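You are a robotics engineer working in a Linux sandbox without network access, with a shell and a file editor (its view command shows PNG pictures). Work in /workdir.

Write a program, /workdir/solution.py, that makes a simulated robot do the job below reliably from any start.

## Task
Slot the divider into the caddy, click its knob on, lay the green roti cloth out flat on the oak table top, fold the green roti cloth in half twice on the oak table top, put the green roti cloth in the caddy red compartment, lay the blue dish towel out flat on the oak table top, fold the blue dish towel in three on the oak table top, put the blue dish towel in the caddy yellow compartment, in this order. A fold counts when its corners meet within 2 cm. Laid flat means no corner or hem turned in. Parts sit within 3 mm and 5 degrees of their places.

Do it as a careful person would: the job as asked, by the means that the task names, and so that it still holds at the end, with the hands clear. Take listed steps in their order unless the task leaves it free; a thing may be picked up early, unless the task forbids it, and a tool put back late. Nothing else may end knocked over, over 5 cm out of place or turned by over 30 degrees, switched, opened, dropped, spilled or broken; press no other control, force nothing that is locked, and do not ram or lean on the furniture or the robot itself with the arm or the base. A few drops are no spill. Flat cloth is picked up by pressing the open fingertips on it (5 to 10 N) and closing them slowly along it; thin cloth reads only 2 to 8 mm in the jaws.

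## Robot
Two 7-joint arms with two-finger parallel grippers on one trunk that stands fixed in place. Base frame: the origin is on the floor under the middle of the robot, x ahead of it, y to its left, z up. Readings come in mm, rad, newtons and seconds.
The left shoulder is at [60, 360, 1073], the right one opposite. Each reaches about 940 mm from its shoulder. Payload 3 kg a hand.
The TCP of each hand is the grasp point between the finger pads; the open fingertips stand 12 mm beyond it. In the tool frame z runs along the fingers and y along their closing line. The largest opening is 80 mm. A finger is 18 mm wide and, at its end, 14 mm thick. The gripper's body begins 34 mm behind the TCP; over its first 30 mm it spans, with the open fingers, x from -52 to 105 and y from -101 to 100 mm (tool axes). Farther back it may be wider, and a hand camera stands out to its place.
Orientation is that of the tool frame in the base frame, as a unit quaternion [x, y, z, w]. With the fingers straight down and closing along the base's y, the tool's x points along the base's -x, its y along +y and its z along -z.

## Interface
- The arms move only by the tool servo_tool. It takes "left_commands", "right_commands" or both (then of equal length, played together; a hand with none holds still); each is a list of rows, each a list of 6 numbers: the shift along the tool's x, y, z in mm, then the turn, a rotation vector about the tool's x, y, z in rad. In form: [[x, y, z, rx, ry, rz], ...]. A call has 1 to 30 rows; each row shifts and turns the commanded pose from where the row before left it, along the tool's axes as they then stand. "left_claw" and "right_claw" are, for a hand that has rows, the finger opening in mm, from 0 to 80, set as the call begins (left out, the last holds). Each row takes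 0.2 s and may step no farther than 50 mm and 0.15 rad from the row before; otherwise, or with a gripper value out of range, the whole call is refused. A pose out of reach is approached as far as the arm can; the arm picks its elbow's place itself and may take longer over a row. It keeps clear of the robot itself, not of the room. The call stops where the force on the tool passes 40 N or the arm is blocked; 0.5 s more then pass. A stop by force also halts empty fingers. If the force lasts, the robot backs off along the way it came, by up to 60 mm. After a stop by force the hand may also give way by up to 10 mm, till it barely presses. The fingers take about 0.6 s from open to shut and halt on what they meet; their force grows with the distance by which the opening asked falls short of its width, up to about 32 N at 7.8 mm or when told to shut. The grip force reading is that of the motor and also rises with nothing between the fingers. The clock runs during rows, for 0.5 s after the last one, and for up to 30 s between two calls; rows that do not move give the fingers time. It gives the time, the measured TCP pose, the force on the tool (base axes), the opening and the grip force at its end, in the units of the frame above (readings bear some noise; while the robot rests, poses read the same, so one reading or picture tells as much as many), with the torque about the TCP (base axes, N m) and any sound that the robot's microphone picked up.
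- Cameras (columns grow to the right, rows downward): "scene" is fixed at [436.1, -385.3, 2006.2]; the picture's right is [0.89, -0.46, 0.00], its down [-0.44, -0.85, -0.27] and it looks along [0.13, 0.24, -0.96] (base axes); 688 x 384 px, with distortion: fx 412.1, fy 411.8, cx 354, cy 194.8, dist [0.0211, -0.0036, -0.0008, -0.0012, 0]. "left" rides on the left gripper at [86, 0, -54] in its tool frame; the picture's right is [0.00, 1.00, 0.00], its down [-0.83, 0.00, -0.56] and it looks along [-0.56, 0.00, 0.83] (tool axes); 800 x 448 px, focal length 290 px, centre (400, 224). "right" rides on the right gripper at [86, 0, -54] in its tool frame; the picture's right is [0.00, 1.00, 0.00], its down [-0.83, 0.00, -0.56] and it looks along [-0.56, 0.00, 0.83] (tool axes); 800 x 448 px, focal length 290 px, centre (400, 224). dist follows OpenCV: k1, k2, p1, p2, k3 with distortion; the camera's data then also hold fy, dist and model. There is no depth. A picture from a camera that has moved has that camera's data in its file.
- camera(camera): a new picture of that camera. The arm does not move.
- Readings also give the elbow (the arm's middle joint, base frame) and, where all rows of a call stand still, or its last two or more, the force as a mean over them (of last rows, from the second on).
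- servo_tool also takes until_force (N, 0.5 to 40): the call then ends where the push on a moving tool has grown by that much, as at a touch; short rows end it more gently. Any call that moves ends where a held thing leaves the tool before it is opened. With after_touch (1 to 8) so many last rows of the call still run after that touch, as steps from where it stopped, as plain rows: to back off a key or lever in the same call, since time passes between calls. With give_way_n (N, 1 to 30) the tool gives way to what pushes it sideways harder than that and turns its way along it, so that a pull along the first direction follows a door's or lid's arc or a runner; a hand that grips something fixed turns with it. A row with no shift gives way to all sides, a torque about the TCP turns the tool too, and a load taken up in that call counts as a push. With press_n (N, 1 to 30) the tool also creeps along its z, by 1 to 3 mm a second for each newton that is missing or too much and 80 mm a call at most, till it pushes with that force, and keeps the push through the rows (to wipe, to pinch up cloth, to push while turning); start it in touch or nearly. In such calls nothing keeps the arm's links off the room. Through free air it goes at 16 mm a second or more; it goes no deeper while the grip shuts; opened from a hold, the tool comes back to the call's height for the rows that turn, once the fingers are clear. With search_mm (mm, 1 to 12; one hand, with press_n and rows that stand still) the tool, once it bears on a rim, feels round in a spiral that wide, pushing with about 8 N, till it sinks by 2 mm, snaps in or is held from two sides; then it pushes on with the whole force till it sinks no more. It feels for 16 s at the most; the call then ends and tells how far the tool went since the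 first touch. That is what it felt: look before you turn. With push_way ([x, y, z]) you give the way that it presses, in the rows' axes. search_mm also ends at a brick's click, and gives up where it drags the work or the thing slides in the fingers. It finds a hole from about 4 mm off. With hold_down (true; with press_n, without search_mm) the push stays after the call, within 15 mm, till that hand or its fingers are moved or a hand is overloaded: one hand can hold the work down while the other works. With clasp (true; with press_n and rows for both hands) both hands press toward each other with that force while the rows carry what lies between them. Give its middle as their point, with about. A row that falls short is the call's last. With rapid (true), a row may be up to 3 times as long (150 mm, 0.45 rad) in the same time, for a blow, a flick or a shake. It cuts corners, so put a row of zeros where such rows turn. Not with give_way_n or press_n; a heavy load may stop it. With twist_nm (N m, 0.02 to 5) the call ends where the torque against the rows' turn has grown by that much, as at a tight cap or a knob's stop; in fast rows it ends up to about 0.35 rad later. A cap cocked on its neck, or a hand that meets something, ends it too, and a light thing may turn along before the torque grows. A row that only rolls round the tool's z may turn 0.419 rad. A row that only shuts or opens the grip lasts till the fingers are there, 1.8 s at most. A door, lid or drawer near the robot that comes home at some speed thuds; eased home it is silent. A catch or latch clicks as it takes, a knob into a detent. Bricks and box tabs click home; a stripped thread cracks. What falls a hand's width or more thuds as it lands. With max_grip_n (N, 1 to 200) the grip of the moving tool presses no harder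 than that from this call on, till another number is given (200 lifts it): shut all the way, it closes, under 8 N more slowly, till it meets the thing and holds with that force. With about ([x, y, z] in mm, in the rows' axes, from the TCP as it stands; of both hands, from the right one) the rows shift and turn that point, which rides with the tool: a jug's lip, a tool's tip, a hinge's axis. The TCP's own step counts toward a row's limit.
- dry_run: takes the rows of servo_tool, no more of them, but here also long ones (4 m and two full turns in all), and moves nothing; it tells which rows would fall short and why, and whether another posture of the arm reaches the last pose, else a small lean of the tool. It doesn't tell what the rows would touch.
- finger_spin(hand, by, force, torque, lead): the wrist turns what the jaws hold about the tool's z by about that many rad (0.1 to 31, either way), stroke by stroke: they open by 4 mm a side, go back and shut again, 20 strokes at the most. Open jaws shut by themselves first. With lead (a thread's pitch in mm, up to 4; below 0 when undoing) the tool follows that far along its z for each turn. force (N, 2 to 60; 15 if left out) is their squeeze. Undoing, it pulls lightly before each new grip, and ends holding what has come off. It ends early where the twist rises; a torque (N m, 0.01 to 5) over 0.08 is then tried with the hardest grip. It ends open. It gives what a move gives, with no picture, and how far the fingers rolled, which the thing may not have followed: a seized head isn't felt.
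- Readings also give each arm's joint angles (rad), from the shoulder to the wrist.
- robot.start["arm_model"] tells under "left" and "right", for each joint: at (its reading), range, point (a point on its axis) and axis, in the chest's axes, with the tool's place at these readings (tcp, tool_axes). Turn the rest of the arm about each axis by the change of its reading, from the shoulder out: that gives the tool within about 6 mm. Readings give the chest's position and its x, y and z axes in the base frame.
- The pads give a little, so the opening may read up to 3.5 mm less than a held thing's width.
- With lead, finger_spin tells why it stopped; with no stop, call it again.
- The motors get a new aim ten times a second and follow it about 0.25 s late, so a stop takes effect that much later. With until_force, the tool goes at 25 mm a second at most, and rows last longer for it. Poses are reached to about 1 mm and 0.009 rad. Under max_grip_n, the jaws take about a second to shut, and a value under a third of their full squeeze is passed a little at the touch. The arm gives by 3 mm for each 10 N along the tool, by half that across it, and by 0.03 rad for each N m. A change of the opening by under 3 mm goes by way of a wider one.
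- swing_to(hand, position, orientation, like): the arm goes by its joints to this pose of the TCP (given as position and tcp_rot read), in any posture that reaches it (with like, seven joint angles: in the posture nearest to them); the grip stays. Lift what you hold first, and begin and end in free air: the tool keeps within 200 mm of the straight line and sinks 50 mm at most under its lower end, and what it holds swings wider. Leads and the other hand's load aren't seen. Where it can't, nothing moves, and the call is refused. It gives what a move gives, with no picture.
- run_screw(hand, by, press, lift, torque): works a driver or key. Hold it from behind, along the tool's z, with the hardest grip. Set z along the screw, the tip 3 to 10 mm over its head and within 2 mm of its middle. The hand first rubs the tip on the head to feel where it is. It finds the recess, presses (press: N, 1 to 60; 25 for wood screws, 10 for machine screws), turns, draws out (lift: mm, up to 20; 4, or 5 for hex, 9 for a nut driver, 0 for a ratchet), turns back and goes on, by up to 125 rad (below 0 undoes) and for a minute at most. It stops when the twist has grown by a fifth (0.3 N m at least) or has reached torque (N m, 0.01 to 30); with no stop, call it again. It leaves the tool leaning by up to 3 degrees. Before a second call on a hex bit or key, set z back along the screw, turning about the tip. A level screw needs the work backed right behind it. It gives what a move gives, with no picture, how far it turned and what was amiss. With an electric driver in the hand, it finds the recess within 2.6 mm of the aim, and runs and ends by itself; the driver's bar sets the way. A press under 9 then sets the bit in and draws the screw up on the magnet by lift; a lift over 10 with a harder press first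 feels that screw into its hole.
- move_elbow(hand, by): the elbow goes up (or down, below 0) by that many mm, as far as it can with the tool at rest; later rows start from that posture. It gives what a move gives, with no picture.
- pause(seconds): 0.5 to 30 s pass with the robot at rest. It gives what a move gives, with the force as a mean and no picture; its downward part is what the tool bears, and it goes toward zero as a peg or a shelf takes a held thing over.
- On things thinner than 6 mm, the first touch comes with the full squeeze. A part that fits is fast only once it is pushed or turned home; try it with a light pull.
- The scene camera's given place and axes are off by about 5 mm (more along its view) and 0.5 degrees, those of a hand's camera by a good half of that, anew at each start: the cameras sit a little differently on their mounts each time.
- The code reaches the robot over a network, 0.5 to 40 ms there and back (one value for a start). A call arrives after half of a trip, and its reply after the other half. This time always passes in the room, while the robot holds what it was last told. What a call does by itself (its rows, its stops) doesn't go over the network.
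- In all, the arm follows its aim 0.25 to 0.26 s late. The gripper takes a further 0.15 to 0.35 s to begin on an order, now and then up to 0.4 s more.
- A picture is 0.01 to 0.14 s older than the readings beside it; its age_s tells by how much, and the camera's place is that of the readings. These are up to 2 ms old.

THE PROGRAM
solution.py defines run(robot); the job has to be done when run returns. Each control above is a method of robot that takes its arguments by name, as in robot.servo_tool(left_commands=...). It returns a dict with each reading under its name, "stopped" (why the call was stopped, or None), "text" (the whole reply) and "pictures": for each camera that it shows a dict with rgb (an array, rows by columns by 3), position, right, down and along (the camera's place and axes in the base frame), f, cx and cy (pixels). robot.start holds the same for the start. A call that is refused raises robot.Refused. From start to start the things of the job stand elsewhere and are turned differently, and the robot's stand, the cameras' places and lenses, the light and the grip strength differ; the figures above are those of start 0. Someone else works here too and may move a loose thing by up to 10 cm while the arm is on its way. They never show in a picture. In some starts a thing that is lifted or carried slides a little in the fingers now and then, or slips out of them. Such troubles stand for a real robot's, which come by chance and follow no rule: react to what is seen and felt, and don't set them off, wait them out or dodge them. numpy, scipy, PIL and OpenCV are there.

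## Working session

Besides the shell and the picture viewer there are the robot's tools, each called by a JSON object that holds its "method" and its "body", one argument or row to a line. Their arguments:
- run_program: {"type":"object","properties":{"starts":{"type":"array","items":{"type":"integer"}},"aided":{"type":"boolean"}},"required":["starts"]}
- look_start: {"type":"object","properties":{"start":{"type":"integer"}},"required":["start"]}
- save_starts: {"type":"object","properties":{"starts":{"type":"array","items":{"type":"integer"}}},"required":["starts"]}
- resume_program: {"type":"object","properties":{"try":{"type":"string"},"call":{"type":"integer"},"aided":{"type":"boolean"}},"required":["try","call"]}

Start 0 reads:
clock: 0.0
left_position: [631.7, 234.2, 1006.1]
left_tcp_rot: [0.0, 1.0, 0.0, 0.0]
left_ft_force: [-0.1, -0.7, -0.2]
left_moment: [0.02, 0.0, -0.02]
left_width: 79.9
left_grip_force: 0.1
left_joint angles: [0.138, 0.18, 0.084, 2.014, -0.017, 0.949, 0.23]
left_elbow: [194.0, 336.5, 1371.6]
right_position: [446.6, -738.8, 976.4]
right_tcp_rot: [0.0, 1.0, 0.0, 0.0]
right_ft_force: [0.3, -0.1, -0.6]
right_moment: [0.02, -0.03, 0.0]
right_width: 80.0
right_grip_force: 0.0
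right_joint angles: [-0.723, 0.098, -0.054, 2.208, 0.007, 0.836, -0.78]
right_elbow: [142.1, -437.6, 1379.0]
chest position: [0.1, 0.1, 1073.1]
chest axes: [[1.0, 0.0004, 0.0], [-0.0004, 1.0, 0.0], [0.0, 0.0, 1.0]]
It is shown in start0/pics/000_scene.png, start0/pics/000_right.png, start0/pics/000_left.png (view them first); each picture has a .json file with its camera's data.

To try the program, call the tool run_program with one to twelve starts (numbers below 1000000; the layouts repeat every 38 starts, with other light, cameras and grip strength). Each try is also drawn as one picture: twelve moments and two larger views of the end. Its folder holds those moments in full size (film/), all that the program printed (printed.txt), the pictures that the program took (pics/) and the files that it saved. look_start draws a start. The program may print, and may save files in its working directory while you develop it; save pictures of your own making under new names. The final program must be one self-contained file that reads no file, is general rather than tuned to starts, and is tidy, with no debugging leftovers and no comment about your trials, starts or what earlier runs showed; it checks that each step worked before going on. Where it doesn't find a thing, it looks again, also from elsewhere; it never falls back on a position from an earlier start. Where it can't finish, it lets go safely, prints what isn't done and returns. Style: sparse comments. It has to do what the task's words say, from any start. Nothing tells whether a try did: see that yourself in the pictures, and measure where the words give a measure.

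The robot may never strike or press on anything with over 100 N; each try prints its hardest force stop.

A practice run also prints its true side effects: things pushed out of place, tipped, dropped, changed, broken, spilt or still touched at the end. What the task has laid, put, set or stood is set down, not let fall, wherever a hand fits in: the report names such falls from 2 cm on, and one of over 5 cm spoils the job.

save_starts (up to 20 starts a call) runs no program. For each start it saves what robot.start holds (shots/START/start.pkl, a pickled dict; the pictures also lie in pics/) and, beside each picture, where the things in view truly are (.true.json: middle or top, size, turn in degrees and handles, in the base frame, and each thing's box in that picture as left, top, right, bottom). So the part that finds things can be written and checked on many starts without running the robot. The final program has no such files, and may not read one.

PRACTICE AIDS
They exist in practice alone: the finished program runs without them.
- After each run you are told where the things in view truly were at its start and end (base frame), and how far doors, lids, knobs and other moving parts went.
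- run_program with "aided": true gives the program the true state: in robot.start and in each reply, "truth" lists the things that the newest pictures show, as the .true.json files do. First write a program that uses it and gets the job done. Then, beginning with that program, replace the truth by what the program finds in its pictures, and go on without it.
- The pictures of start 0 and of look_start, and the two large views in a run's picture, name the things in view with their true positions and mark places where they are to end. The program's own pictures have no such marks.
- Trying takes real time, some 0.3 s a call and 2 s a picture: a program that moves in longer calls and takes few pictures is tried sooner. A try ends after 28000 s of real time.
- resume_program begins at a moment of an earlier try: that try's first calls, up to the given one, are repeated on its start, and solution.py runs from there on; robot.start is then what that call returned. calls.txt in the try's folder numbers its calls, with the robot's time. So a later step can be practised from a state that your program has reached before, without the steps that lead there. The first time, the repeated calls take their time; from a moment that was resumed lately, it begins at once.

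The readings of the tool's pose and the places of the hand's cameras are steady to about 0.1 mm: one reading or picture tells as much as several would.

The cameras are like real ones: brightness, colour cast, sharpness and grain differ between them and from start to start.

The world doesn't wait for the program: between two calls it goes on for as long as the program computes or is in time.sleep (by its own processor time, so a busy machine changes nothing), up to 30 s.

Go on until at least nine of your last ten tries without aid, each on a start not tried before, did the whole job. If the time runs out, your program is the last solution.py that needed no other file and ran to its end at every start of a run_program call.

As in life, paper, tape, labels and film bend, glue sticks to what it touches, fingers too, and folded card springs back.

```bash
cd /workdir; ls -laR . | head -60; for f in start0/pics/*.json; do echo $f; cat $f; echo; done; nproc; free -g; python3 -V; python3 -c "import cv2, scipy, numpy; print(cv2.__version__, scipy.__version__, numpy.__version__)"
```

```text
.:
total 16
drwxr-xr-x  4 agent agent 4096 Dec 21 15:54 .
drwxr-xr-x 22 root  root  4096 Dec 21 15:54 ..
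drwxr-xr-x  2 agent agent 4096 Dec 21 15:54 pics
drwxr-xr-x  3 agent agent 4096 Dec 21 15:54 start0

./pics:
total 8
drwxr-xr-x 2 agent agent 4096 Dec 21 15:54 .
drwxr-xr-x 4 agent agent 4096 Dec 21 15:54 ..

./start0:
total 12
drwxr-xr-x 3 agent agent 4096 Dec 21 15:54 .
drwxr-xr-x 4 agent agent 4096 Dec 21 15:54 ..
drwxr-xr-x 2 agent agent 4096 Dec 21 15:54 pics

./start0/pics:
total 1104
drwxr-xr-x 2 agent agent   4096 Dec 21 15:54 .
drwxr-xr-x 3 agent agent   4096 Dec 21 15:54 ..
-rw-r--r-- 1 agent agent    192 Jan  1  1970 000_left.json
-rw-r--r-- 1 agent agent 391159 Jan  1  1970 000_left.png
-rw-r--r-- 1 agent agent    193 Jan  1  1970 000_right.json
-rw-r--r-- 1 agent agent 379130 Jan  1  1970 000_right.png
-rw-r--r-- 1 agent agent    276 Jan  1  1970 000_scene.json
-rw-r--r-- 1 agent agent 331828 Jan  1  1970 000_scene.png
start0/pics/000_left.json
{"position": [546.1, 233.6, 1059.4], "right": [-0.0011, 1.0, 0.0008], "down": [0.8269, 0.0005, 0.5625], "along": [0.5625, 0.0013, -0.8269], "f": 290.2, "cx": 400.0, "cy": 224.0, "age_s": 0.11}
start0/pics/000_right.json
{"position": [360.4, -739.2, 1029.1], "right": [-0.0006, 1.0, 0.0007], "down": [0.8268, 0.0001, 0.5624], "along": [0.5624, 0.001, -0.8268], "f": 290.2, "cx": 400.0, "cy": 224.0, "age_s": 0.123}
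start0/pics/000_scene.json
{"position": [436.1, -385.3, 2006.2], "right": [0.8884, -0.459, 0.0], "down": [-0.4414, -0.8544, -0.2742], "along": [0.1259, 0.2436, -0.9617], "f": 412.1, "cx": 354.0, "cy": 194.8, "fy": 411.8, "dist": [0.0211, -0.0036, -0.0008, -0.0012, 0], "model": "radial", "age_s": 0.118}
2
               total        used        free      shared  buff/cache   available
Mem:               3           0           3           0           0           3
Swap:              0           0           0
Python 3.13.15
4.12.0 1.16.1 2.3.5
```

View /workdir/start0/pics/000_scene.png

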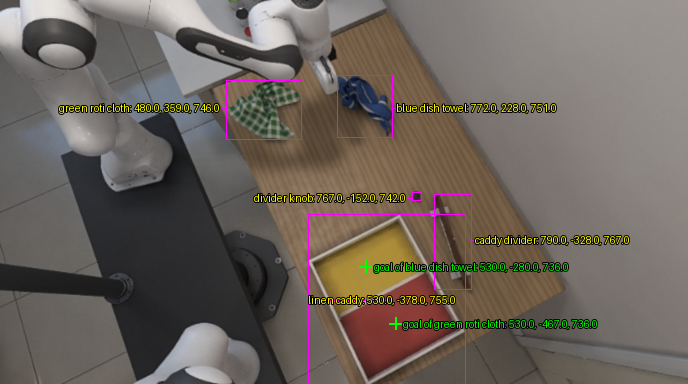

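View /workdir/start0/pics/000_right.png

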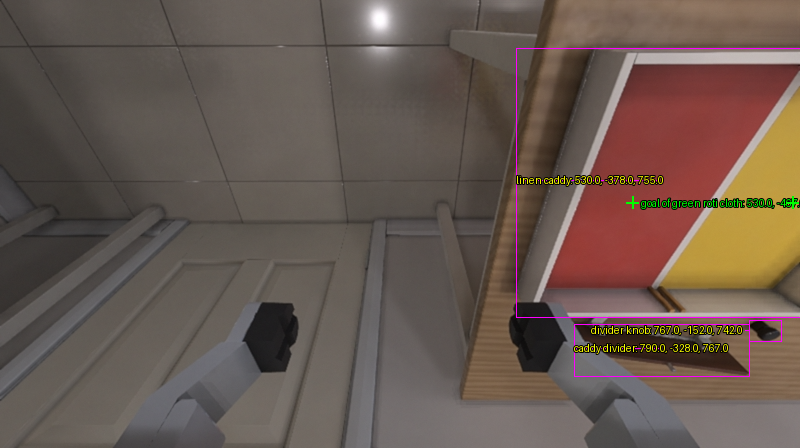

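View /workdir/start0/pics/000_left.png

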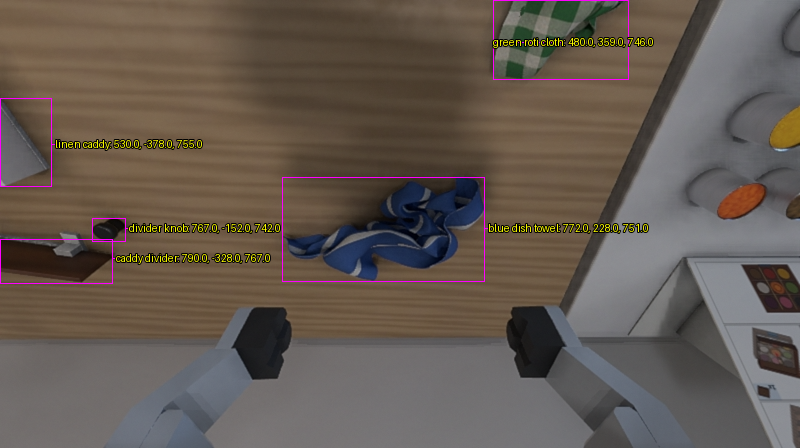

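{"method": "save_starts", "body": {
  "starts": [0,1,2,3,4,5,6,7,8,9,10,11,12,13,14,15,16,17,18,19]
}}

```text
shots/0: start.pkl, pics/000_scene.true.json, pics/000_right.true.json, pics/000_left.true.json
shots/1: start.pkl, pics/000_scene.true.json, pics/000_right.true.json, pics/000_left.true.json
shots/2: start.pkl, pics/000_scene.true.json, pics/000_right.true.json, pics/000_left.true.json
shots/3: start.pkl, pics/000_scene.true.json, pics/000_right.true.json, pics/000_left.true.json
shots/4: start.pkl, pics/000_scene.true.json, pics/000_right.true.json, pics/000_left.true.json
shots/5: start.pkl, pics/000_scene.true.json, pics/000_right.true.json, pics/000_left.true.json
shots/6: start.pkl, pics/000_scene.true.json, pics/000_right.true.json, pics/000_left.true.json
shots/7: start.pkl, pics/000_scene.true.json, pics/000_right.true.json, pics/000_left.true.json
shots/8: start.pkl, pics/000_scene.true.json, pics/000_right.true.json, pics/000_left.true.json
shots/9: start.pkl, pics/000_scene.true.json, pics/000_right.true.json, pics/000_left.true.json
shots/10: start.pkl, pics/000_scene.true.json, pics/000_right.true.json, pics/000_left.true.json
shots/11: start.pkl, pics/000_scene.true.json, pics/000_right.true.json, pics/000_left.true.json
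shots/12: start.pkl, pics/000_scene.true.json, pics/000_right.true.json, pics/000_left.true.json
shots/13: start.pkl, pics/000_scene.true.json, pics/000_right.true.json, pics/000_left.true.json
shots/14: start.pkl, pics/000_scene.true.json, pics/000_right.true.json, pics/000_left.true.json
shots/15: start.pkl, pics/000_scene.true.json, pics/000_right.true.json, pics/000_left.true.json
shots/16: start.pkl, pics/000_scene.true.json, pics/000_right.true.json, pics/000_left.true.json
shots/17: start.pkl, pics/000_scene.true.json, pics/000_right.true.json, pics/000_left.true.json
shots/18: start.pkl, pics/000_scene.true.json, pics/000_right.true.json, pics/000_left.true.json
shots/19: start.pkl, pics/000_scene.true.json, pics/000_right.true.json, pics/000_left.true.json
```

{"method": "look_start", "body": {
  "start": 1
}}

```text
clock: 0.0
left_position: [479.0, 259.7, 1026.0]
left_tcp_rot: [0.0, 1.0, 0.0, 0.0]
left_ft_force: [0.4, 0.1, 0.2]
left_moment: [-0.01, -0.01, 0.03]
left_width: 80.0
left_grip_force: 0.1
left_joint angles: [0.105, -0.297, 0.127, 2.515, 0.047, 0.923, 0.199]
left_elbow: [47.1, 351.1, 1399.7]
right_position: [545.6, -227.4, 1066.9]
right_tcp_rot: [0.0, 1.0, 0.0, 0.0]
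right_ft_force: [0.2, -0.3, 0.4]
right_moment: [0.0, -0.01, 0.0]
right_width: 80.0
right_grip_force: 0.1
right_joint angles: [0.155, -0.126, 0.108, 2.225, 0.016, 1.042, 0.255]
right_elbow: [99.8, -344.9, 1396.5]
chest position: [-0.1, -0.0, 1072.9]
chest axes: [[1.0, 0.0, 0.0], [0.0, 1.0, 0.0], [0.0, 0.0, 1.0]]
pictures: runs/002_start1/pics/000_scene.png, runs/002_start1/pics/000_right.png, runs/002_start1/pics/000_left.png
```

```bash
cd /workdir; ls -R shots/0; cat shots/0/pics/000_scene.true.json; echo; cat shots/0/pics/000_left.true.json; echo; python3 -c "
import pickle
s=pickle.load(open('shots/0/start.pkl','rb'))
for k,v in s.items():
    if k=='pictures':
        for c,p in v.items(): print(c,{a:(b.shape if hasattr(b,'shape') else b) for a,b in p.items()})
    else: print(k, repr(v))
"
```

```text
shots/0:
pics
start.pkl

shots/0/pics:
000_left.json
000_left.png
000_left.true.json
000_right.json
000_right.png
000_right.true.json
000_scene.json
000_scene.png
000_scene.true.json
{"time_s": 0.0, "things": [{"name": "caddy divider", "centre": [790.0, -328.0, 767.0], "size": [8.0, 292.0, 62.0], "yaw": -12.0, "tilt": 0, "foot_top_z": [736.0, 798.0], "box": [434, 194, 471, 289]}, {"name": "divider knob", "centre": [767.0, -152.0, 742.0], "size": [26.0, 26.0, 25.0], "yaw": -93.0, "tilt": 0, "foot_top_z": [730.0, 755.0], "box": [412, 192, 421, 200]}, {"name": "green roti cloth", "centre": [480.0, 359.0, 746.0], "corners": [[342.0, 411.0, 731.0], [449.0, 230.0, 749.0], [586.0, 332.0, 731.0], [523.0, 434.0, 744.0]], "top_z": 780.0, "box": [226, 80, 301, 139]}, {"name": "oak table top", "top": [680.0, -50.0, 730.0], "size": [1100.0, 680.0], "yaw": -90.0}, {"name": "caddy red compartment", "top": [530.0, -467.0, 736.0], "size": [185.0, 294.0], "yaw": -90.0}, {"name": "blue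 dish towel", "centre": [772.0, 228.0, 751.0], "corners": [[700.0, 330.0, 741.0], [783.0, 72.0, 738.0], [839.0, 142.0, 740.0], [730.0, 340.0, 755.0]], "top_z": 793.0, "box": [337, 75, 392, 137]}, {"name": "caddy yellow compartment", "top": [530.0, -280.0, 736.0], "size": [169.0, 294.0], "yaw": -90.0}, {"name": "linen caddy", "centre": [530.0, -378.0, 755.0], "size": [380.0, 310.0, 50.0], "yaw": -90.0, "tilt": 0, "foot_top_z": [730.0, 780.0], "box": [308, 214, 465, 386]}]}
{"time_s": 0.0, "things": [{"name": "caddy divider", "centre": [790.0, -328.0, 767.0], "size": [8.0, 292.0, 62.0], "yaw": -12.0, "tilt": 0, "foot_top_z": [736.0, 798.0], "box": [0, 239, 112, 283]}, {"name": "divider knob", "centre": [767.0, -152.0, 742.0], "size": [26.0, 26.0, 25.0], "yaw": -93.0, "tilt": 0, "foot_top_z": [730.0, 755.0], "box": [92, 218, 125, 241]}, {"name": "green roti cloth", "centre": [480.0, 359.0, 746.0], "corners": [[342.0, 411.0, 731.0], [449.0, 230.0, 749.0], [586.0, 332.0, 731.0], [523.0, 434.0, 744.0]], "top_z": 780.0, "box": [493, 0, 628, 79]}, {"name": "oak table top", "top": [680.0, -50.0, 730.0], "size": [1100.0, 680.0], "yaw": -90.0}, {"name": "caddy red compartment", "top": [530.0, -467.0, 736.0], "size": [185.0, 294.0], "yaw": -90.0}, {"name": "blue dish towel", "centre": [772.0, 228.0, 751.0], "corners": [[700.0, 330.0, 741.0], [783.0, 72.0, 738.0], [839.0, 142.0, 740.0], [730.0, 340.0, 755.0]], "top_z": 793.0, "box": [282, 177, 484, 281]}, {"name": "caddy yellow compartment", "top": [530.0, -280.0, 736.0], "size": [169.0, 294.0], "yaw": -90.0}, {"name": "linen caddy", "centre": [530.0, -378.0, 755.0], "size": [380.0, 310.0, 50.0], "yaw": -90.0, "tilt": 0, "foot_top_z": [730.0, 780.0], "box": [0, 98, 51, 186]}]}
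stopped None
text 'clock: 0.0\nleft_position: [631.7, 234.2, 1006.1]\nleft_tcp_rot: [0.0, 1.0, 0.0, 0.0]\nleft_ft_force: [-0.1, -0.7, -0.2]\nleft_moment: [0.02, 0.0, -0.02]\nleft_width: 79.9\nleft_grip_force: 0.1\nleft_joint angles: [0.138, 0.18, 0.084, 2.014, -0.017, 0.949, 0.23]\nleft_elbow: [194.0, 336.5, 1371.6]\nright_position: [446.6, -738.8, 976.4]\nright_tcp_rot: [0.0, 1.0, 0.0, 0.0]\nright_ft_force: [0.3, -0.1, -0.6]\nright_moment: [0.02, -0.03, 0.0]\nright_width: 80.0\nright_grip_force: 0.0\nright_joint angles: [-0.723, 0.098, -0.054, 2.208, 0.007, 0.836, -0.78]\nright_elbow: [142.1, -437.6, 1379.0]\nchest position: [0.1, 0.1, 1073.1]\nchest axes: [[1.0, 0.0004, 0.0], [-0.0004, 1.0, 0.0], [0.0, 0.0, 1.0]]'
clock 0.0
left_position [631.7, 234.2, 1006.1]
left_tcp_rot [0.0, 1.0, 0.0, 0.0]
left_ft_force [-0.1, -0.7, -0.2]
left_moment [0.02, 0.0, -0.02]
left_width 79.9
left_grip_force 0.1
left_joint angles [0.138, 0.18, 0.084, 2.014, -0.017, 0.949, 0.23]
left_elbow [194.0, 336.5, 1371.6]
right_position [446.6, -738.8, 976.4]
right_tcp_rot [0.0, 1.0, 0.0, 0.0]
right_ft_force [0.3, -0.1, -0.6]
right_moment [0.02, -0.03, 0.0]
right_width 80.0
right_grip_force 0.0
right_joint angles [-0.723, 0.098, -0.054, 2.208, 0.007, 0.836, -0.78]
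right_elbow [142.1, -437.6, 1379.0]
chest position [0.1, 0.1, 1073.1]
chest axes [[1.0, 0.0004, 0.0], [-0.0004, 1.0, 0.0], [0.0, 0.0, 1.0]]
scene {'position': (3,), 'right': (3,), 'down': (3,), 'along': (3,), 'f': 412.1, 'cx': 354.0, 'cy': 194.8, 'fy': 411.8, 'dist': (5,), 'model': 'radial', 'age_s': 0.118, 'rgb': (384, 688, 3)}
right {'position': (3,), 'right': (3,), 'down': (3,), 'along': (3,), 'f': 290.2, 'cx': 400.0, 'cy': 224.0, 'age_s': 0.123, 'rgb': (448, 800, 3)}
left {'position': (3,), 'right': (3,), 'down': (3,), 'along': (3,), 'f': 290.2, 'cx': 400.0, 'cy': 224.0, 'age_s': 0.11, 'rgb': (448, 800, 3)}
arm_model {'left': {'at': [0.13718, 0.1789, 0.08308, 2.01341, -0.01815, 0.94981, 0.22986], 'range': [[-2.86234, 2.86234], [-1.72788, 1.72788], [-2.86234, 2.86234], [0.10472, 3.03687], [-2.86234, 2.86234], [-0.57596, 3.12414], [-3.64774, 2.07694]], 'point': [[60.0, 360.0, 0.0], [60.0, 360.0, 0.0], [115.7, 352.3, 311.0], [194.9, 334.5, 296.3], [546.1, 254.0, 140.0], [546.1, 254.0, 140.0], [631.8, 234.0, 33.0]], 'axis': [[0.0, 0.0, -1.0], [0.1367, 0.9906, 0.0], [-0.1763, 0.0243, -0.984], [0.2171, 0.976, -0.0148], [-0.792, 0.185, 0.5818], [0.2274, 0.9738, 0.0], [-0.0001, 0.0, 1.0]], 'slides': [False, False, False, False, False, False, False], 'tcp': [631.8, 234.0, -67.0], 'tool_axes': [[-1.0, -0.0005, -0.0001], [-0.0005, 1.0, 0.0], [0.0001, 0.0, -1.0]]}, 'right': {'at': [-0.72257, 0.09756, -0.05376, 2.20767, 0.00698, 0.83654, -0.78069], 'range': [[-2.86234, 2.86234], [-1.72788, 1.72788], [-2.86234, 2.86234], [0.10472, 3.03687], [-2.86234, 2.86234], [-0.57596, 3.12414], [-3.64774, 2.07694]], 'point': [[60.0, -360.0, 0.0], [60.0, -360.0, 0.0], [83.1, -380.3, 314.5], [141.7, -437.9, 306.5], [383.8, -677.0, 110.4], [383.8, -677.0, 110.4], [446.3, -738.9, 3.4]], 'axis': [[0.0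, 0.0, 1.0], [0.6613, 0.7502, 0.0], [0.073, -0.0644, 0.9953], [0.7005, 0.7137, -0.0052], [0.5273, -0.5225, -0.6701], [0.7038, 0.7104, 0.0], [0.0, 0.0, -1.0]], 'slides': [False, False, False, False, False, False, False], 'tcp': [446.3, -738.9, -96.6], 'tool_axes': [[-1.0, 0.0, 0.0], [0.0, 1.0, 0.0], [0.0, 0.0, -1.0]]}}
```

{"method": "save_starts", "body": {
  "starts": [20,21,22,23,24,25,26,27,28,29,30,31,32,33,34,35,36,37]
}}

```text
shots/20: start.pkl, pics/000_scene.true.json, pics/000_right.true.json, pics/000_left.true.json
shots/21: start.pkl, pics/000_scene.true.json, pics/000_right.true.json, pics/000_left.true.json
shots/22: start.pkl, pics/000_scene.true.json, pics/000_right.true.json, pics/000_left.true.json
shots/23: start.pkl, pics/000_scene.true.json, pics/000_right.true.json, pics/000_left.true.json
shots/24: start.pkl, pics/000_scene.true.json, pics/000_right.true.json, pics/000_left.true.json
shots/25: start.pkl, pics/000_scene.true.json, pics/000_right.true.json, pics/000_left.true.json
shots/26: start.pkl, pics/000_scene.true.json, pics/000_right.true.json, pics/000_left.true.json
shots/27: start.pkl, pics/000_scene.true.json, pics/000_right.true.json, pics/000_left.true.json
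shots/28: start.pkl, pics/000_scene.true.json, pics/000_right.true.json, pics/000_left.true.json
shots/29: start.pkl, pics/000_scene.true.json, pics/000_right.true.json, pics/000_left.true.json
shots/30: start.pkl, pics/000_scene.true.json, pics/000_right.true.json, pics/000_left.true.json
shots/31: start.pkl, pics/000_scene.true.json, pics/000_right.true.json, pics/000_left.true.json
shots/32: start.pkl, pics/000_scene.true.json, pics/000_right.true.json, pics/000_left.true.json
shots/33: start.pkl, pics/000_scene.true.json, pics/000_right.true.json, pics/000_left.true.json
shots/34: start.pkl, pics/000_scene.true.json, pics/000_right.true.json, pics/000_left.true.json
shots/35: start.pkl, pics/000_scene.true.json, pics/000_right.true.json, pics/000_left.true.json
shots/36: start.pkl, pics/000_scene.true.json, pics/000_right.true.json, pics/000_left.true.json
shots/37: start.pkl, pics/000_scene.true.json, pics/000_right.true.json, pics/000_left.true.json
```

```bash
cd /workdir; mkdir -p dev view; cat > dev/summ.py <<'E'
import pickle, json, numpy as np, cv2
ims=[]
for s in range(38):
    st=pickle.load(open(f'shots/{s}/start.pkl','rb'))
    T={}
    for c in ['scene','left','right']:
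        for t in json.load(open(f'shots/{s}/pics/000_{c}.true.json'))['things']:
            T.setdefault(t['name'],t)
    def g(n,*ks): return [T[n].get(k) for k in ks] if n in T else None
    print(s,'tab',g('oak table top','top','size','yaw'),'caddy',g('linen caddy','centre','size','yaw'),'div',g('caddy divider','centre','size','yaw'),'knob',g('divider knob','centre','size'),'G',g('green roti cloth','centre'),'B',g('blue dish towel','centre'), 'R',g('caddy red compartment','top','size'),'Y',g('caddy yellow compartment','top','size'), [n for n in T if n not in ('oak table top','linen caddy','caddy divider','divider knob','green roti cloth','blue dish towel','caddy red compartment','caddy yellow compartment')])
    im=st['pictures']['scene']['rgb'][:,:,::-1].copy()
    cv2.putText(im,str(s),(5,25),0,0.9,(0,255,255),2)
    ims.append(im)
while len(ims)%9: ims.append(ims[0]*0)
for k in range(0,len(ims),9):
    cv2.imwrite(f'view/sc{k//9}.png',np.vstack([np.hstack(ims[k+3*r:k+3*r+3]) for r in range(3)]))
E
python3 dev/summ.py | sed 's/\.0//g'
```

```text
0 tab [[680, -50, 730], [1100, 680], -90] caddy [[530, -378, 755], [380, 310, 50], -90] div [[790, -328, 767], [8, 292, 62], -12] knob [[767, -152, 742], [26, 26, 25]] G [[480, 359, 746]] B [[772, 228, 751]] R [[530, -467, 736], [185, 294]] Y [[530, -280, 736], [169, 294]] []
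1 tab [[680, -50, 730], [1100, 680], -90] caddy [[530, -378, 755], [380, 310, 50], -90] div [[833, -292, 767], [8, 292, 62], -5] knob [[762, 2, 742], [26, 26, 25]] G [[528, 319, 747]] B [[829, 236, 747]] R [[530, -467, 736], [185, 294]] Y [[530, -280, 736], [169, 294]] ['divider holder']
2 tab [[680, -50, 730], [1100, 680], -90] caddy [[530, -378, 755], [380, 310, 50], -90] div [[736, -348, 767], [8, 292, 62], -2] knob [[766, -163, 742], [26, 26, 25]] G [[488, 326, 748]] B [[746, 284, 749]] R [[530, -467, 736], [185, 294]] Y [[530, -280, 736], [169, 294]] ['divider holder']
3 tab [[730, -50, 730], [1100, 680], -90] caddy [[580, -378, 755], [380, 310, 50], -90] div [[824, -290, 767], [8, 292, 62], 1] knob [[891, -233, 742], [26, 26, 25]] G [[514, 340, 749]] B [[775, 154, 747]] R [[580, -467, 736], [185, 294]] Y [[580, -280, 736], [169, 294]] ['divider holder']
4 tab [[630, 0, 730], [1100, 680], -90] caddy [[480, -328, 755], [380, 310, 50], -90] div [[688, -251, 767], [8, 292, 62], 4] knob [[891, -215, 742], [26, 26, 25]] G [[405, 388, 747]] B [[793, 269, 747]] R None Y [[480, -230, 736], [169, 294]] ['divider holder']
5 tab [[630, 0, 730], [1100, 680], -90] caddy [[480, -328, 755], [380, 310, 50], -90] div [[713, -208, 767], [8, 292, 62], 4] knob [[868, -225, 742], [26, 26, 25]] G [[453, 317, 751]] B [[770, 308, 749]] R [[480, -417, 736], [185, 294]] Y [[480, -230, 736], [169, 294]] ['divider holder']
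6 tab [[680, -50, 730], [1100, 680], -90] caddy [[530, -378, 755], [380, 310, 50], -90] div [[795, -190, 767], [8, 292, 62], 19] knob [[576, -91, 742], [26, 26, 25]] G [[467, 361, 747]] B [[790, 174, 751]] R [[530, -467, 736], [185, 294]] Y [[530, -280, 736], [169, 294]] ['divider holder']
7 tab [[630, 50, 730], [1100, 680], -90] caddy [[480, -278, 755], [380, 310, 50], -90] div [[757, -153, 767], [8, 292, 62], 15] knob [[699, 40, 742], [26, 26, 25]] G [[451, 451, 747]] B [[750, 314, 747]] R [[480, -367, 736], [185, 294]] Y None ['divider holder']
8 tab [[680, -50, 730], [1100, 680], -90] caddy [[530, -378, 755], [380, 310, 50], -90] div [[769, -218, 767], [8, 292, 62], 3] knob [[871, -135, 742], [26, 26, 25]] G [[511, 290, 747]] B [[784, 245, 745]] R [[530, -467, 736], [185, 294]] Y [[530, -280, 736], [169, 294]] ['divider holder']
9 tab [[730, 50, 730], [1100, 680], -90] caddy [[580, -278, 755], [380, 310, 50], -90] div [[839, -167, 767], [8, 292, 62], -11] knob [[749, -45, 742], [26, 26, 25]] G [[525, 403, 749]] B [[785, 248, 749]] R [[580, -367, 736], [185, 294]] Y [[580, -180, 736], [169, 294]] []
10 tab [[630, 0, 730], [1100, 680], -90] caddy [[480, -328, 755], [380, 310, 50], -90] div [[765, -244, 767], [8, 292, 62], 21] knob [[738, 24, 742], [26, 26, 25]] G [[431, 416, 748]] B [[728, 299, 748]] R [[480, -417, 736], [185, 294]] Y [[480, -230, 736], [169, 294]] []
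11 tab [[680, -100, 730], [1100, 680], -90] caddy [[530, -428, 755], [380, 310, 50], -90] div [[796, -308, 767], [8, 292, 62], -14] knob [[683, -179, 742], [26, 26, 25]] G [[513, 256, 743]] B [[800, 188, 749]] R [[530, -517, 736], [185, 294]] Y [[530, -330, 736], [169, 294]] ['chilli cup']
12 tab [[680, 0, 730], [1100, 680], -90] caddy None div [[787, -269, 767], [8, 292, 62], -2] knob [[693, 32, 742], [26, 26, 25]] G [[464, 338, 747]] B [[750, 289, 747]] R [[530, -417, 736], [185, 294]] Y [[530, -230, 736], [169, 294]] []
13 tab [[680, -50, 730], [1100, 680], -90] caddy [[530, -378, 755], [380, 310, 50], -90] div [[841, -260, 767], [8, 292, 62], -4] knob [[615, -59, 742], [26, 26, 25]] G [[489, 334, 747]] B [[811, 221, 747]] R [[530, -467, 736], [185, 294]] Y [[530, -280, 736], [169, 294]] ['divider holder']
14 tab [[630, 0, 730], [1100, 680], -90] caddy [[480, -328, 755], [380, 310, 50], -90] div [[823, -183, 767], [8, 292, 62], -15] knob [[690, -73, 742], [26, 26, 25]] G [[427, 408, 746]] B [[726, 217, 748]] R [[480, -417, 736], [185, 294]] Y [[480, -230, 736], [169, 294]] []
15 tab [[630, 0, 730], [1100, 680], -90] caddy [[480, -328, 755], [380, 310, 50], -90] div [[711, -221, 767], [8, 292, 62], 0] knob [[839, -25, 742], [26, 26, 25]] G [[473, 384, 748]] B [[705, 340, 746]] R None Y [[480, -230, 736], [169, 294]] ['divider holder']
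16 tab [[630, 0, 730], [1100, 680], -90] caddy [[480, -328, 755], [380, 310, 50], -90] div [[756, -204, 767], [8, 292, 62], 3] knob [[670, -82, 742], [26, 26, 25]] G [[415, 422, 748]] B [[720, 337, 749]] R [[480, -417, 736], [185, 294]] Y [[480, -230, 736], [169, 294]] ['divider holder']
17 tab [[680, 50, 730], [1100, 680], -90] caddy [[530, -278, 755], [380, 310, 50], -90] div [[786, -173, 767], [8, 292, 62], 3] knob [[615, -4, 742], [26, 26, 25]] G [[463, 394, 747]] B [[723, 281, 748]] R [[530, -367, 736], [185, 294]] Y [[530, -180, 736], [169, 294]] ['divider holder']
18 tab [[680, 50, 730], [1100, 680], -90] caddy [[530, -278, 755], [380, 310, 50], -90] div [[768, -88, 767], [8, 292, 62], 10] knob [[765, 128, 742], [26, 26, 25]] G [[492, 385, 748]] B [[803, 318, 748]] R [[530, -367, 736], [185, 294]] Y [[530, -180, 736], [169, 294]] ['divider holder', 'chilli cup', 'turmeric cup']
19 tab [[680, -50, 730], [1100, 680], -90] caddy [[530, -378, 755], [380, 310, 50], -90] div [[883, -230, 767], [8, 292, 62], 27] knob [[671, -124, 742], [26, 26, 25]] G [[496, 269, 746]] B [[740, 157, 748]] R [[530, -467, 736], [185, 294]] Y [[530, -280, 736], [169, 294]] ['divider holder']
20 tab [[680, -50, 730], [1100, 680], -90] caddy [[530, -378, 755], [380, 310, 50], -90] div [[853, -250, 767], [8, 292, 62], 21] knob [[755, -48, 742], [26, 26, 25]] G [[513, 357, 747]] B [[762, 247, 747]] R [[530, -467, 736], [185, 294]] Y [[530, -280, 736], [169, 294]] []
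21 tab [[680, -50, 730], [1100, 680], -90] caddy [[530, -378, 755], [380, 310, 50], -90] div [[754, -296, 767], [8, 292, 62], -4] knob [[855, -189, 742], [26, 26, 25]] G [[461, 388, 747]] B [[787, 184, 749]] R [[530, -467, 736], [185, 294]] Y [[530, -280, 736], [169, 294]] ['divider holder']
22 tab [[680, -50, 730], [1100, 680], -90] caddy [[530, -378, 755], [380, 310, 50], -90] div [[754, -245, 767], [8, 292, 62], -3] knob [[896, -83, 742], [26, 26, 25]] G [[478, 306, 746]] B [[807, 216, 749]] R [[530, -467, 736], [185, 294]] Y [[530, -280, 736], [169, 294]] ['divider holder', 'turmeric cup', 'saffron cup']
23 tab [[680, -50, 730], [1100, 680], -90] caddy [[530, -378, 755], [380, 310, 50], -90] div [[831, -304, 767], [8, 292, 62], -7] knob [[735, -22, 742], [26, 26, 25]] G [[483, 318, 745]] B [[827, 195, 749]] R [[530, -467, 736], [185, 294]] Y [[530, -280, 736], [169, 294]] []
24 tab [[630, 0, 730], [1100, 680], -90] caddy [[480, -328, 755], [380, 310, 50], -90] div [[840, -175, 767], [8, 292, 62], -7] knob [[590, -85, 742], [26, 26, 25]] G [[465, 404, 747]] B [[712, 326, 751]] R [[480, -417, 736], [185, 294]] Y [[480, -230, 736], [169, 294]] ['divider holder']
25 tab [[730, 50, 730], [1100, 680], -90] caddy [[580, -278, 755], [380, 310, 50], -90] div [[853, -192, 767], [8, 292, 62], -21] knob [[770, -19, 742], [26, 26, 25]] G [[565, 362, 749]] B [[844, 285, 748]] R [[580, -367, 736], [185, 294]] Y [[580, -180, 736], [169, 294]] ['divider holder']
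26 tab [[580, -50, 730], [1100, 680], -90] caddy [[430, -378, 755], [380, 310, 50], -90] div [[680, -259, 767], [8, 292, 62], 22] knob [[545, 29, 742], [26, 26, 25]] G [[371, 301, 745]] B [[682, 216, 746]] R [[430, -467, 736], [185, 294]] Y [[430, -280, 736], [169, 294]] ['divider holder']
27 tab [[680, -50, 730], [1100, 680], -90] caddy [[530, -378, 755], [380, 310, 50], -90] div [[768, -339, 767], [8, 292, 62], -10] knob [[684, -49, 742], [26, 26, 25]] G [[471, 349, 748]] B [[734, 237, 750]] R [[530, -467, 736], [185, 294]] Y [[530, -280, 736], [169, 294]] ['divider holder']
28 tab [[680, -100, 730], [1100, 680], -90] caddy [[530, -428, 755], [380, 310, 50], -90] div [[814, -372, 767], [8, 292, 62], 1] knob [[690, -70, 742], [26, 26, 25]] G [[476, 225, 748]] B [[737, 137, 748]] R [[530, -517, 736], [185, 294]] Y [[530, -330, 736], [169, 294]] ['turmeric cup', 'chilli cup', 'saffron cup']
29 tab [[780, 0, 730], [1100, 680], -90] caddy [[630, -328, 755], [380, 310, 50], -90] div [[901, -133, 767], [8, 292, 62], 22] knob [[792, -43, 742], [26, 26, 25]] G [[577, 400, 749]] B [[860, 339, 747]] R [[630, -417, 736], [185, 294]] Y [[630, -230, 736], [169, 294]] []
30 tab [[680, 0, 730], [1100, 680], -90] caddy [[530, -328, 755], [380, 310, 50], -90] div [[749, -257, 767], [8, 292, 62], 1] knob [[879, -144, 742], [26, 26, 25]] G [[508, 381, 747]] B [[771, 338, 751]] R [[530, -417, 736], [185, 294]] Y [[530, -230, 736], [169, 294]] ['divider holder']
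31 tab [[680, 0, 730], [1100, 680], -90] caddy [[530, -328, 755], [380, 310, 50], -90] div [[873, -154, 767], [8, 292, 62], 29] knob [[717, 80, 742], [26, 26, 25]] G [[532, 361, 746]] B [[790, 287, 750]] R [[530, -417, 736], [185, 294]] Y [[530, -230, 736], [169, 294]] ['divider holder']
32 tab [[680, -100, 730], [1100, 680], -90] caddy [[530, -428, 755], [380, 310, 50], -90] div [[798, -385, 767], [8, 292, 62], 4] knob [[632, -34, 742], [26, 26, 25]] G [[460, 285, 748]] B [[683, 141, 749]] R [[530, -517, 736], [185, 294]] Y [[530, -330, 736], [169, 294]] []
33 tab [[680, 50, 730], [1100, 680], -90] caddy [[530, -278, 755], [380, 310, 50], -90] div [[765, -110, 767], [8, 292, 62], 4] knob [[565, 49, 742], [26, 26, 25]] G [[521, 442, 749]] B [[818, 300, 747]] R [[530, -367, 736], [185, 294]] Y [[530, -180, 736], [169, 294]] ['divider holder']
34 tab [[730, 50, 730], [1100, 680], -90] caddy [[580, -278, 755], [380, 310, 50], -90] div [[812, -252, 767], [8, 292, 62], -14] knob [[733, 133, 742], [26, 26, 25]] G [[531, 361, 748]] B [[772, 325, 749]] R [[580, -367, 736], [185, 294]] Y [[580, -180, 736], [169, 294]] ['chilli cup']
35 tab [[680, 50, 730], [1100, 680], -90] caddy [[530, -278, 755], [380, 310, 50], -90] div [[811, -223, 767], [8, 292, 62], -14] knob [[695, 33, 742], [26, 26, 25]] G [[524, 462, 748]] B [[811, 304, 746]] R [[530, -367, 736], [185, 294]] Y [[530, -180, 736], [169, 294]] ['divider holder']
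36 tab [[730, -50, 730], [1100, 680], -90] caddy None div [[831, -333, 767], [8, 292, 62], 26] knob [[829, -52, 742], [26, 26, 25]] G [[492, 300, 746]] B [[824, 238, 750]] R [[580, -467, 736], [185, 294]] Y [[580, -280, 736], [169, 294]] []
37 tab [[630, 0, 730], [1100, 680], -90] caddy [[480, -328, 755], [380, 310, 50], -90] div [[708, -230, 767], [8, 292, 62], -7] knob [[679, 70, 742], [26, 26, 25]] G [[450, 327, 745]] B [[698, 285, 747]] R None Y [[480, -230, 736], [169, 294]] ['divider holder']
```

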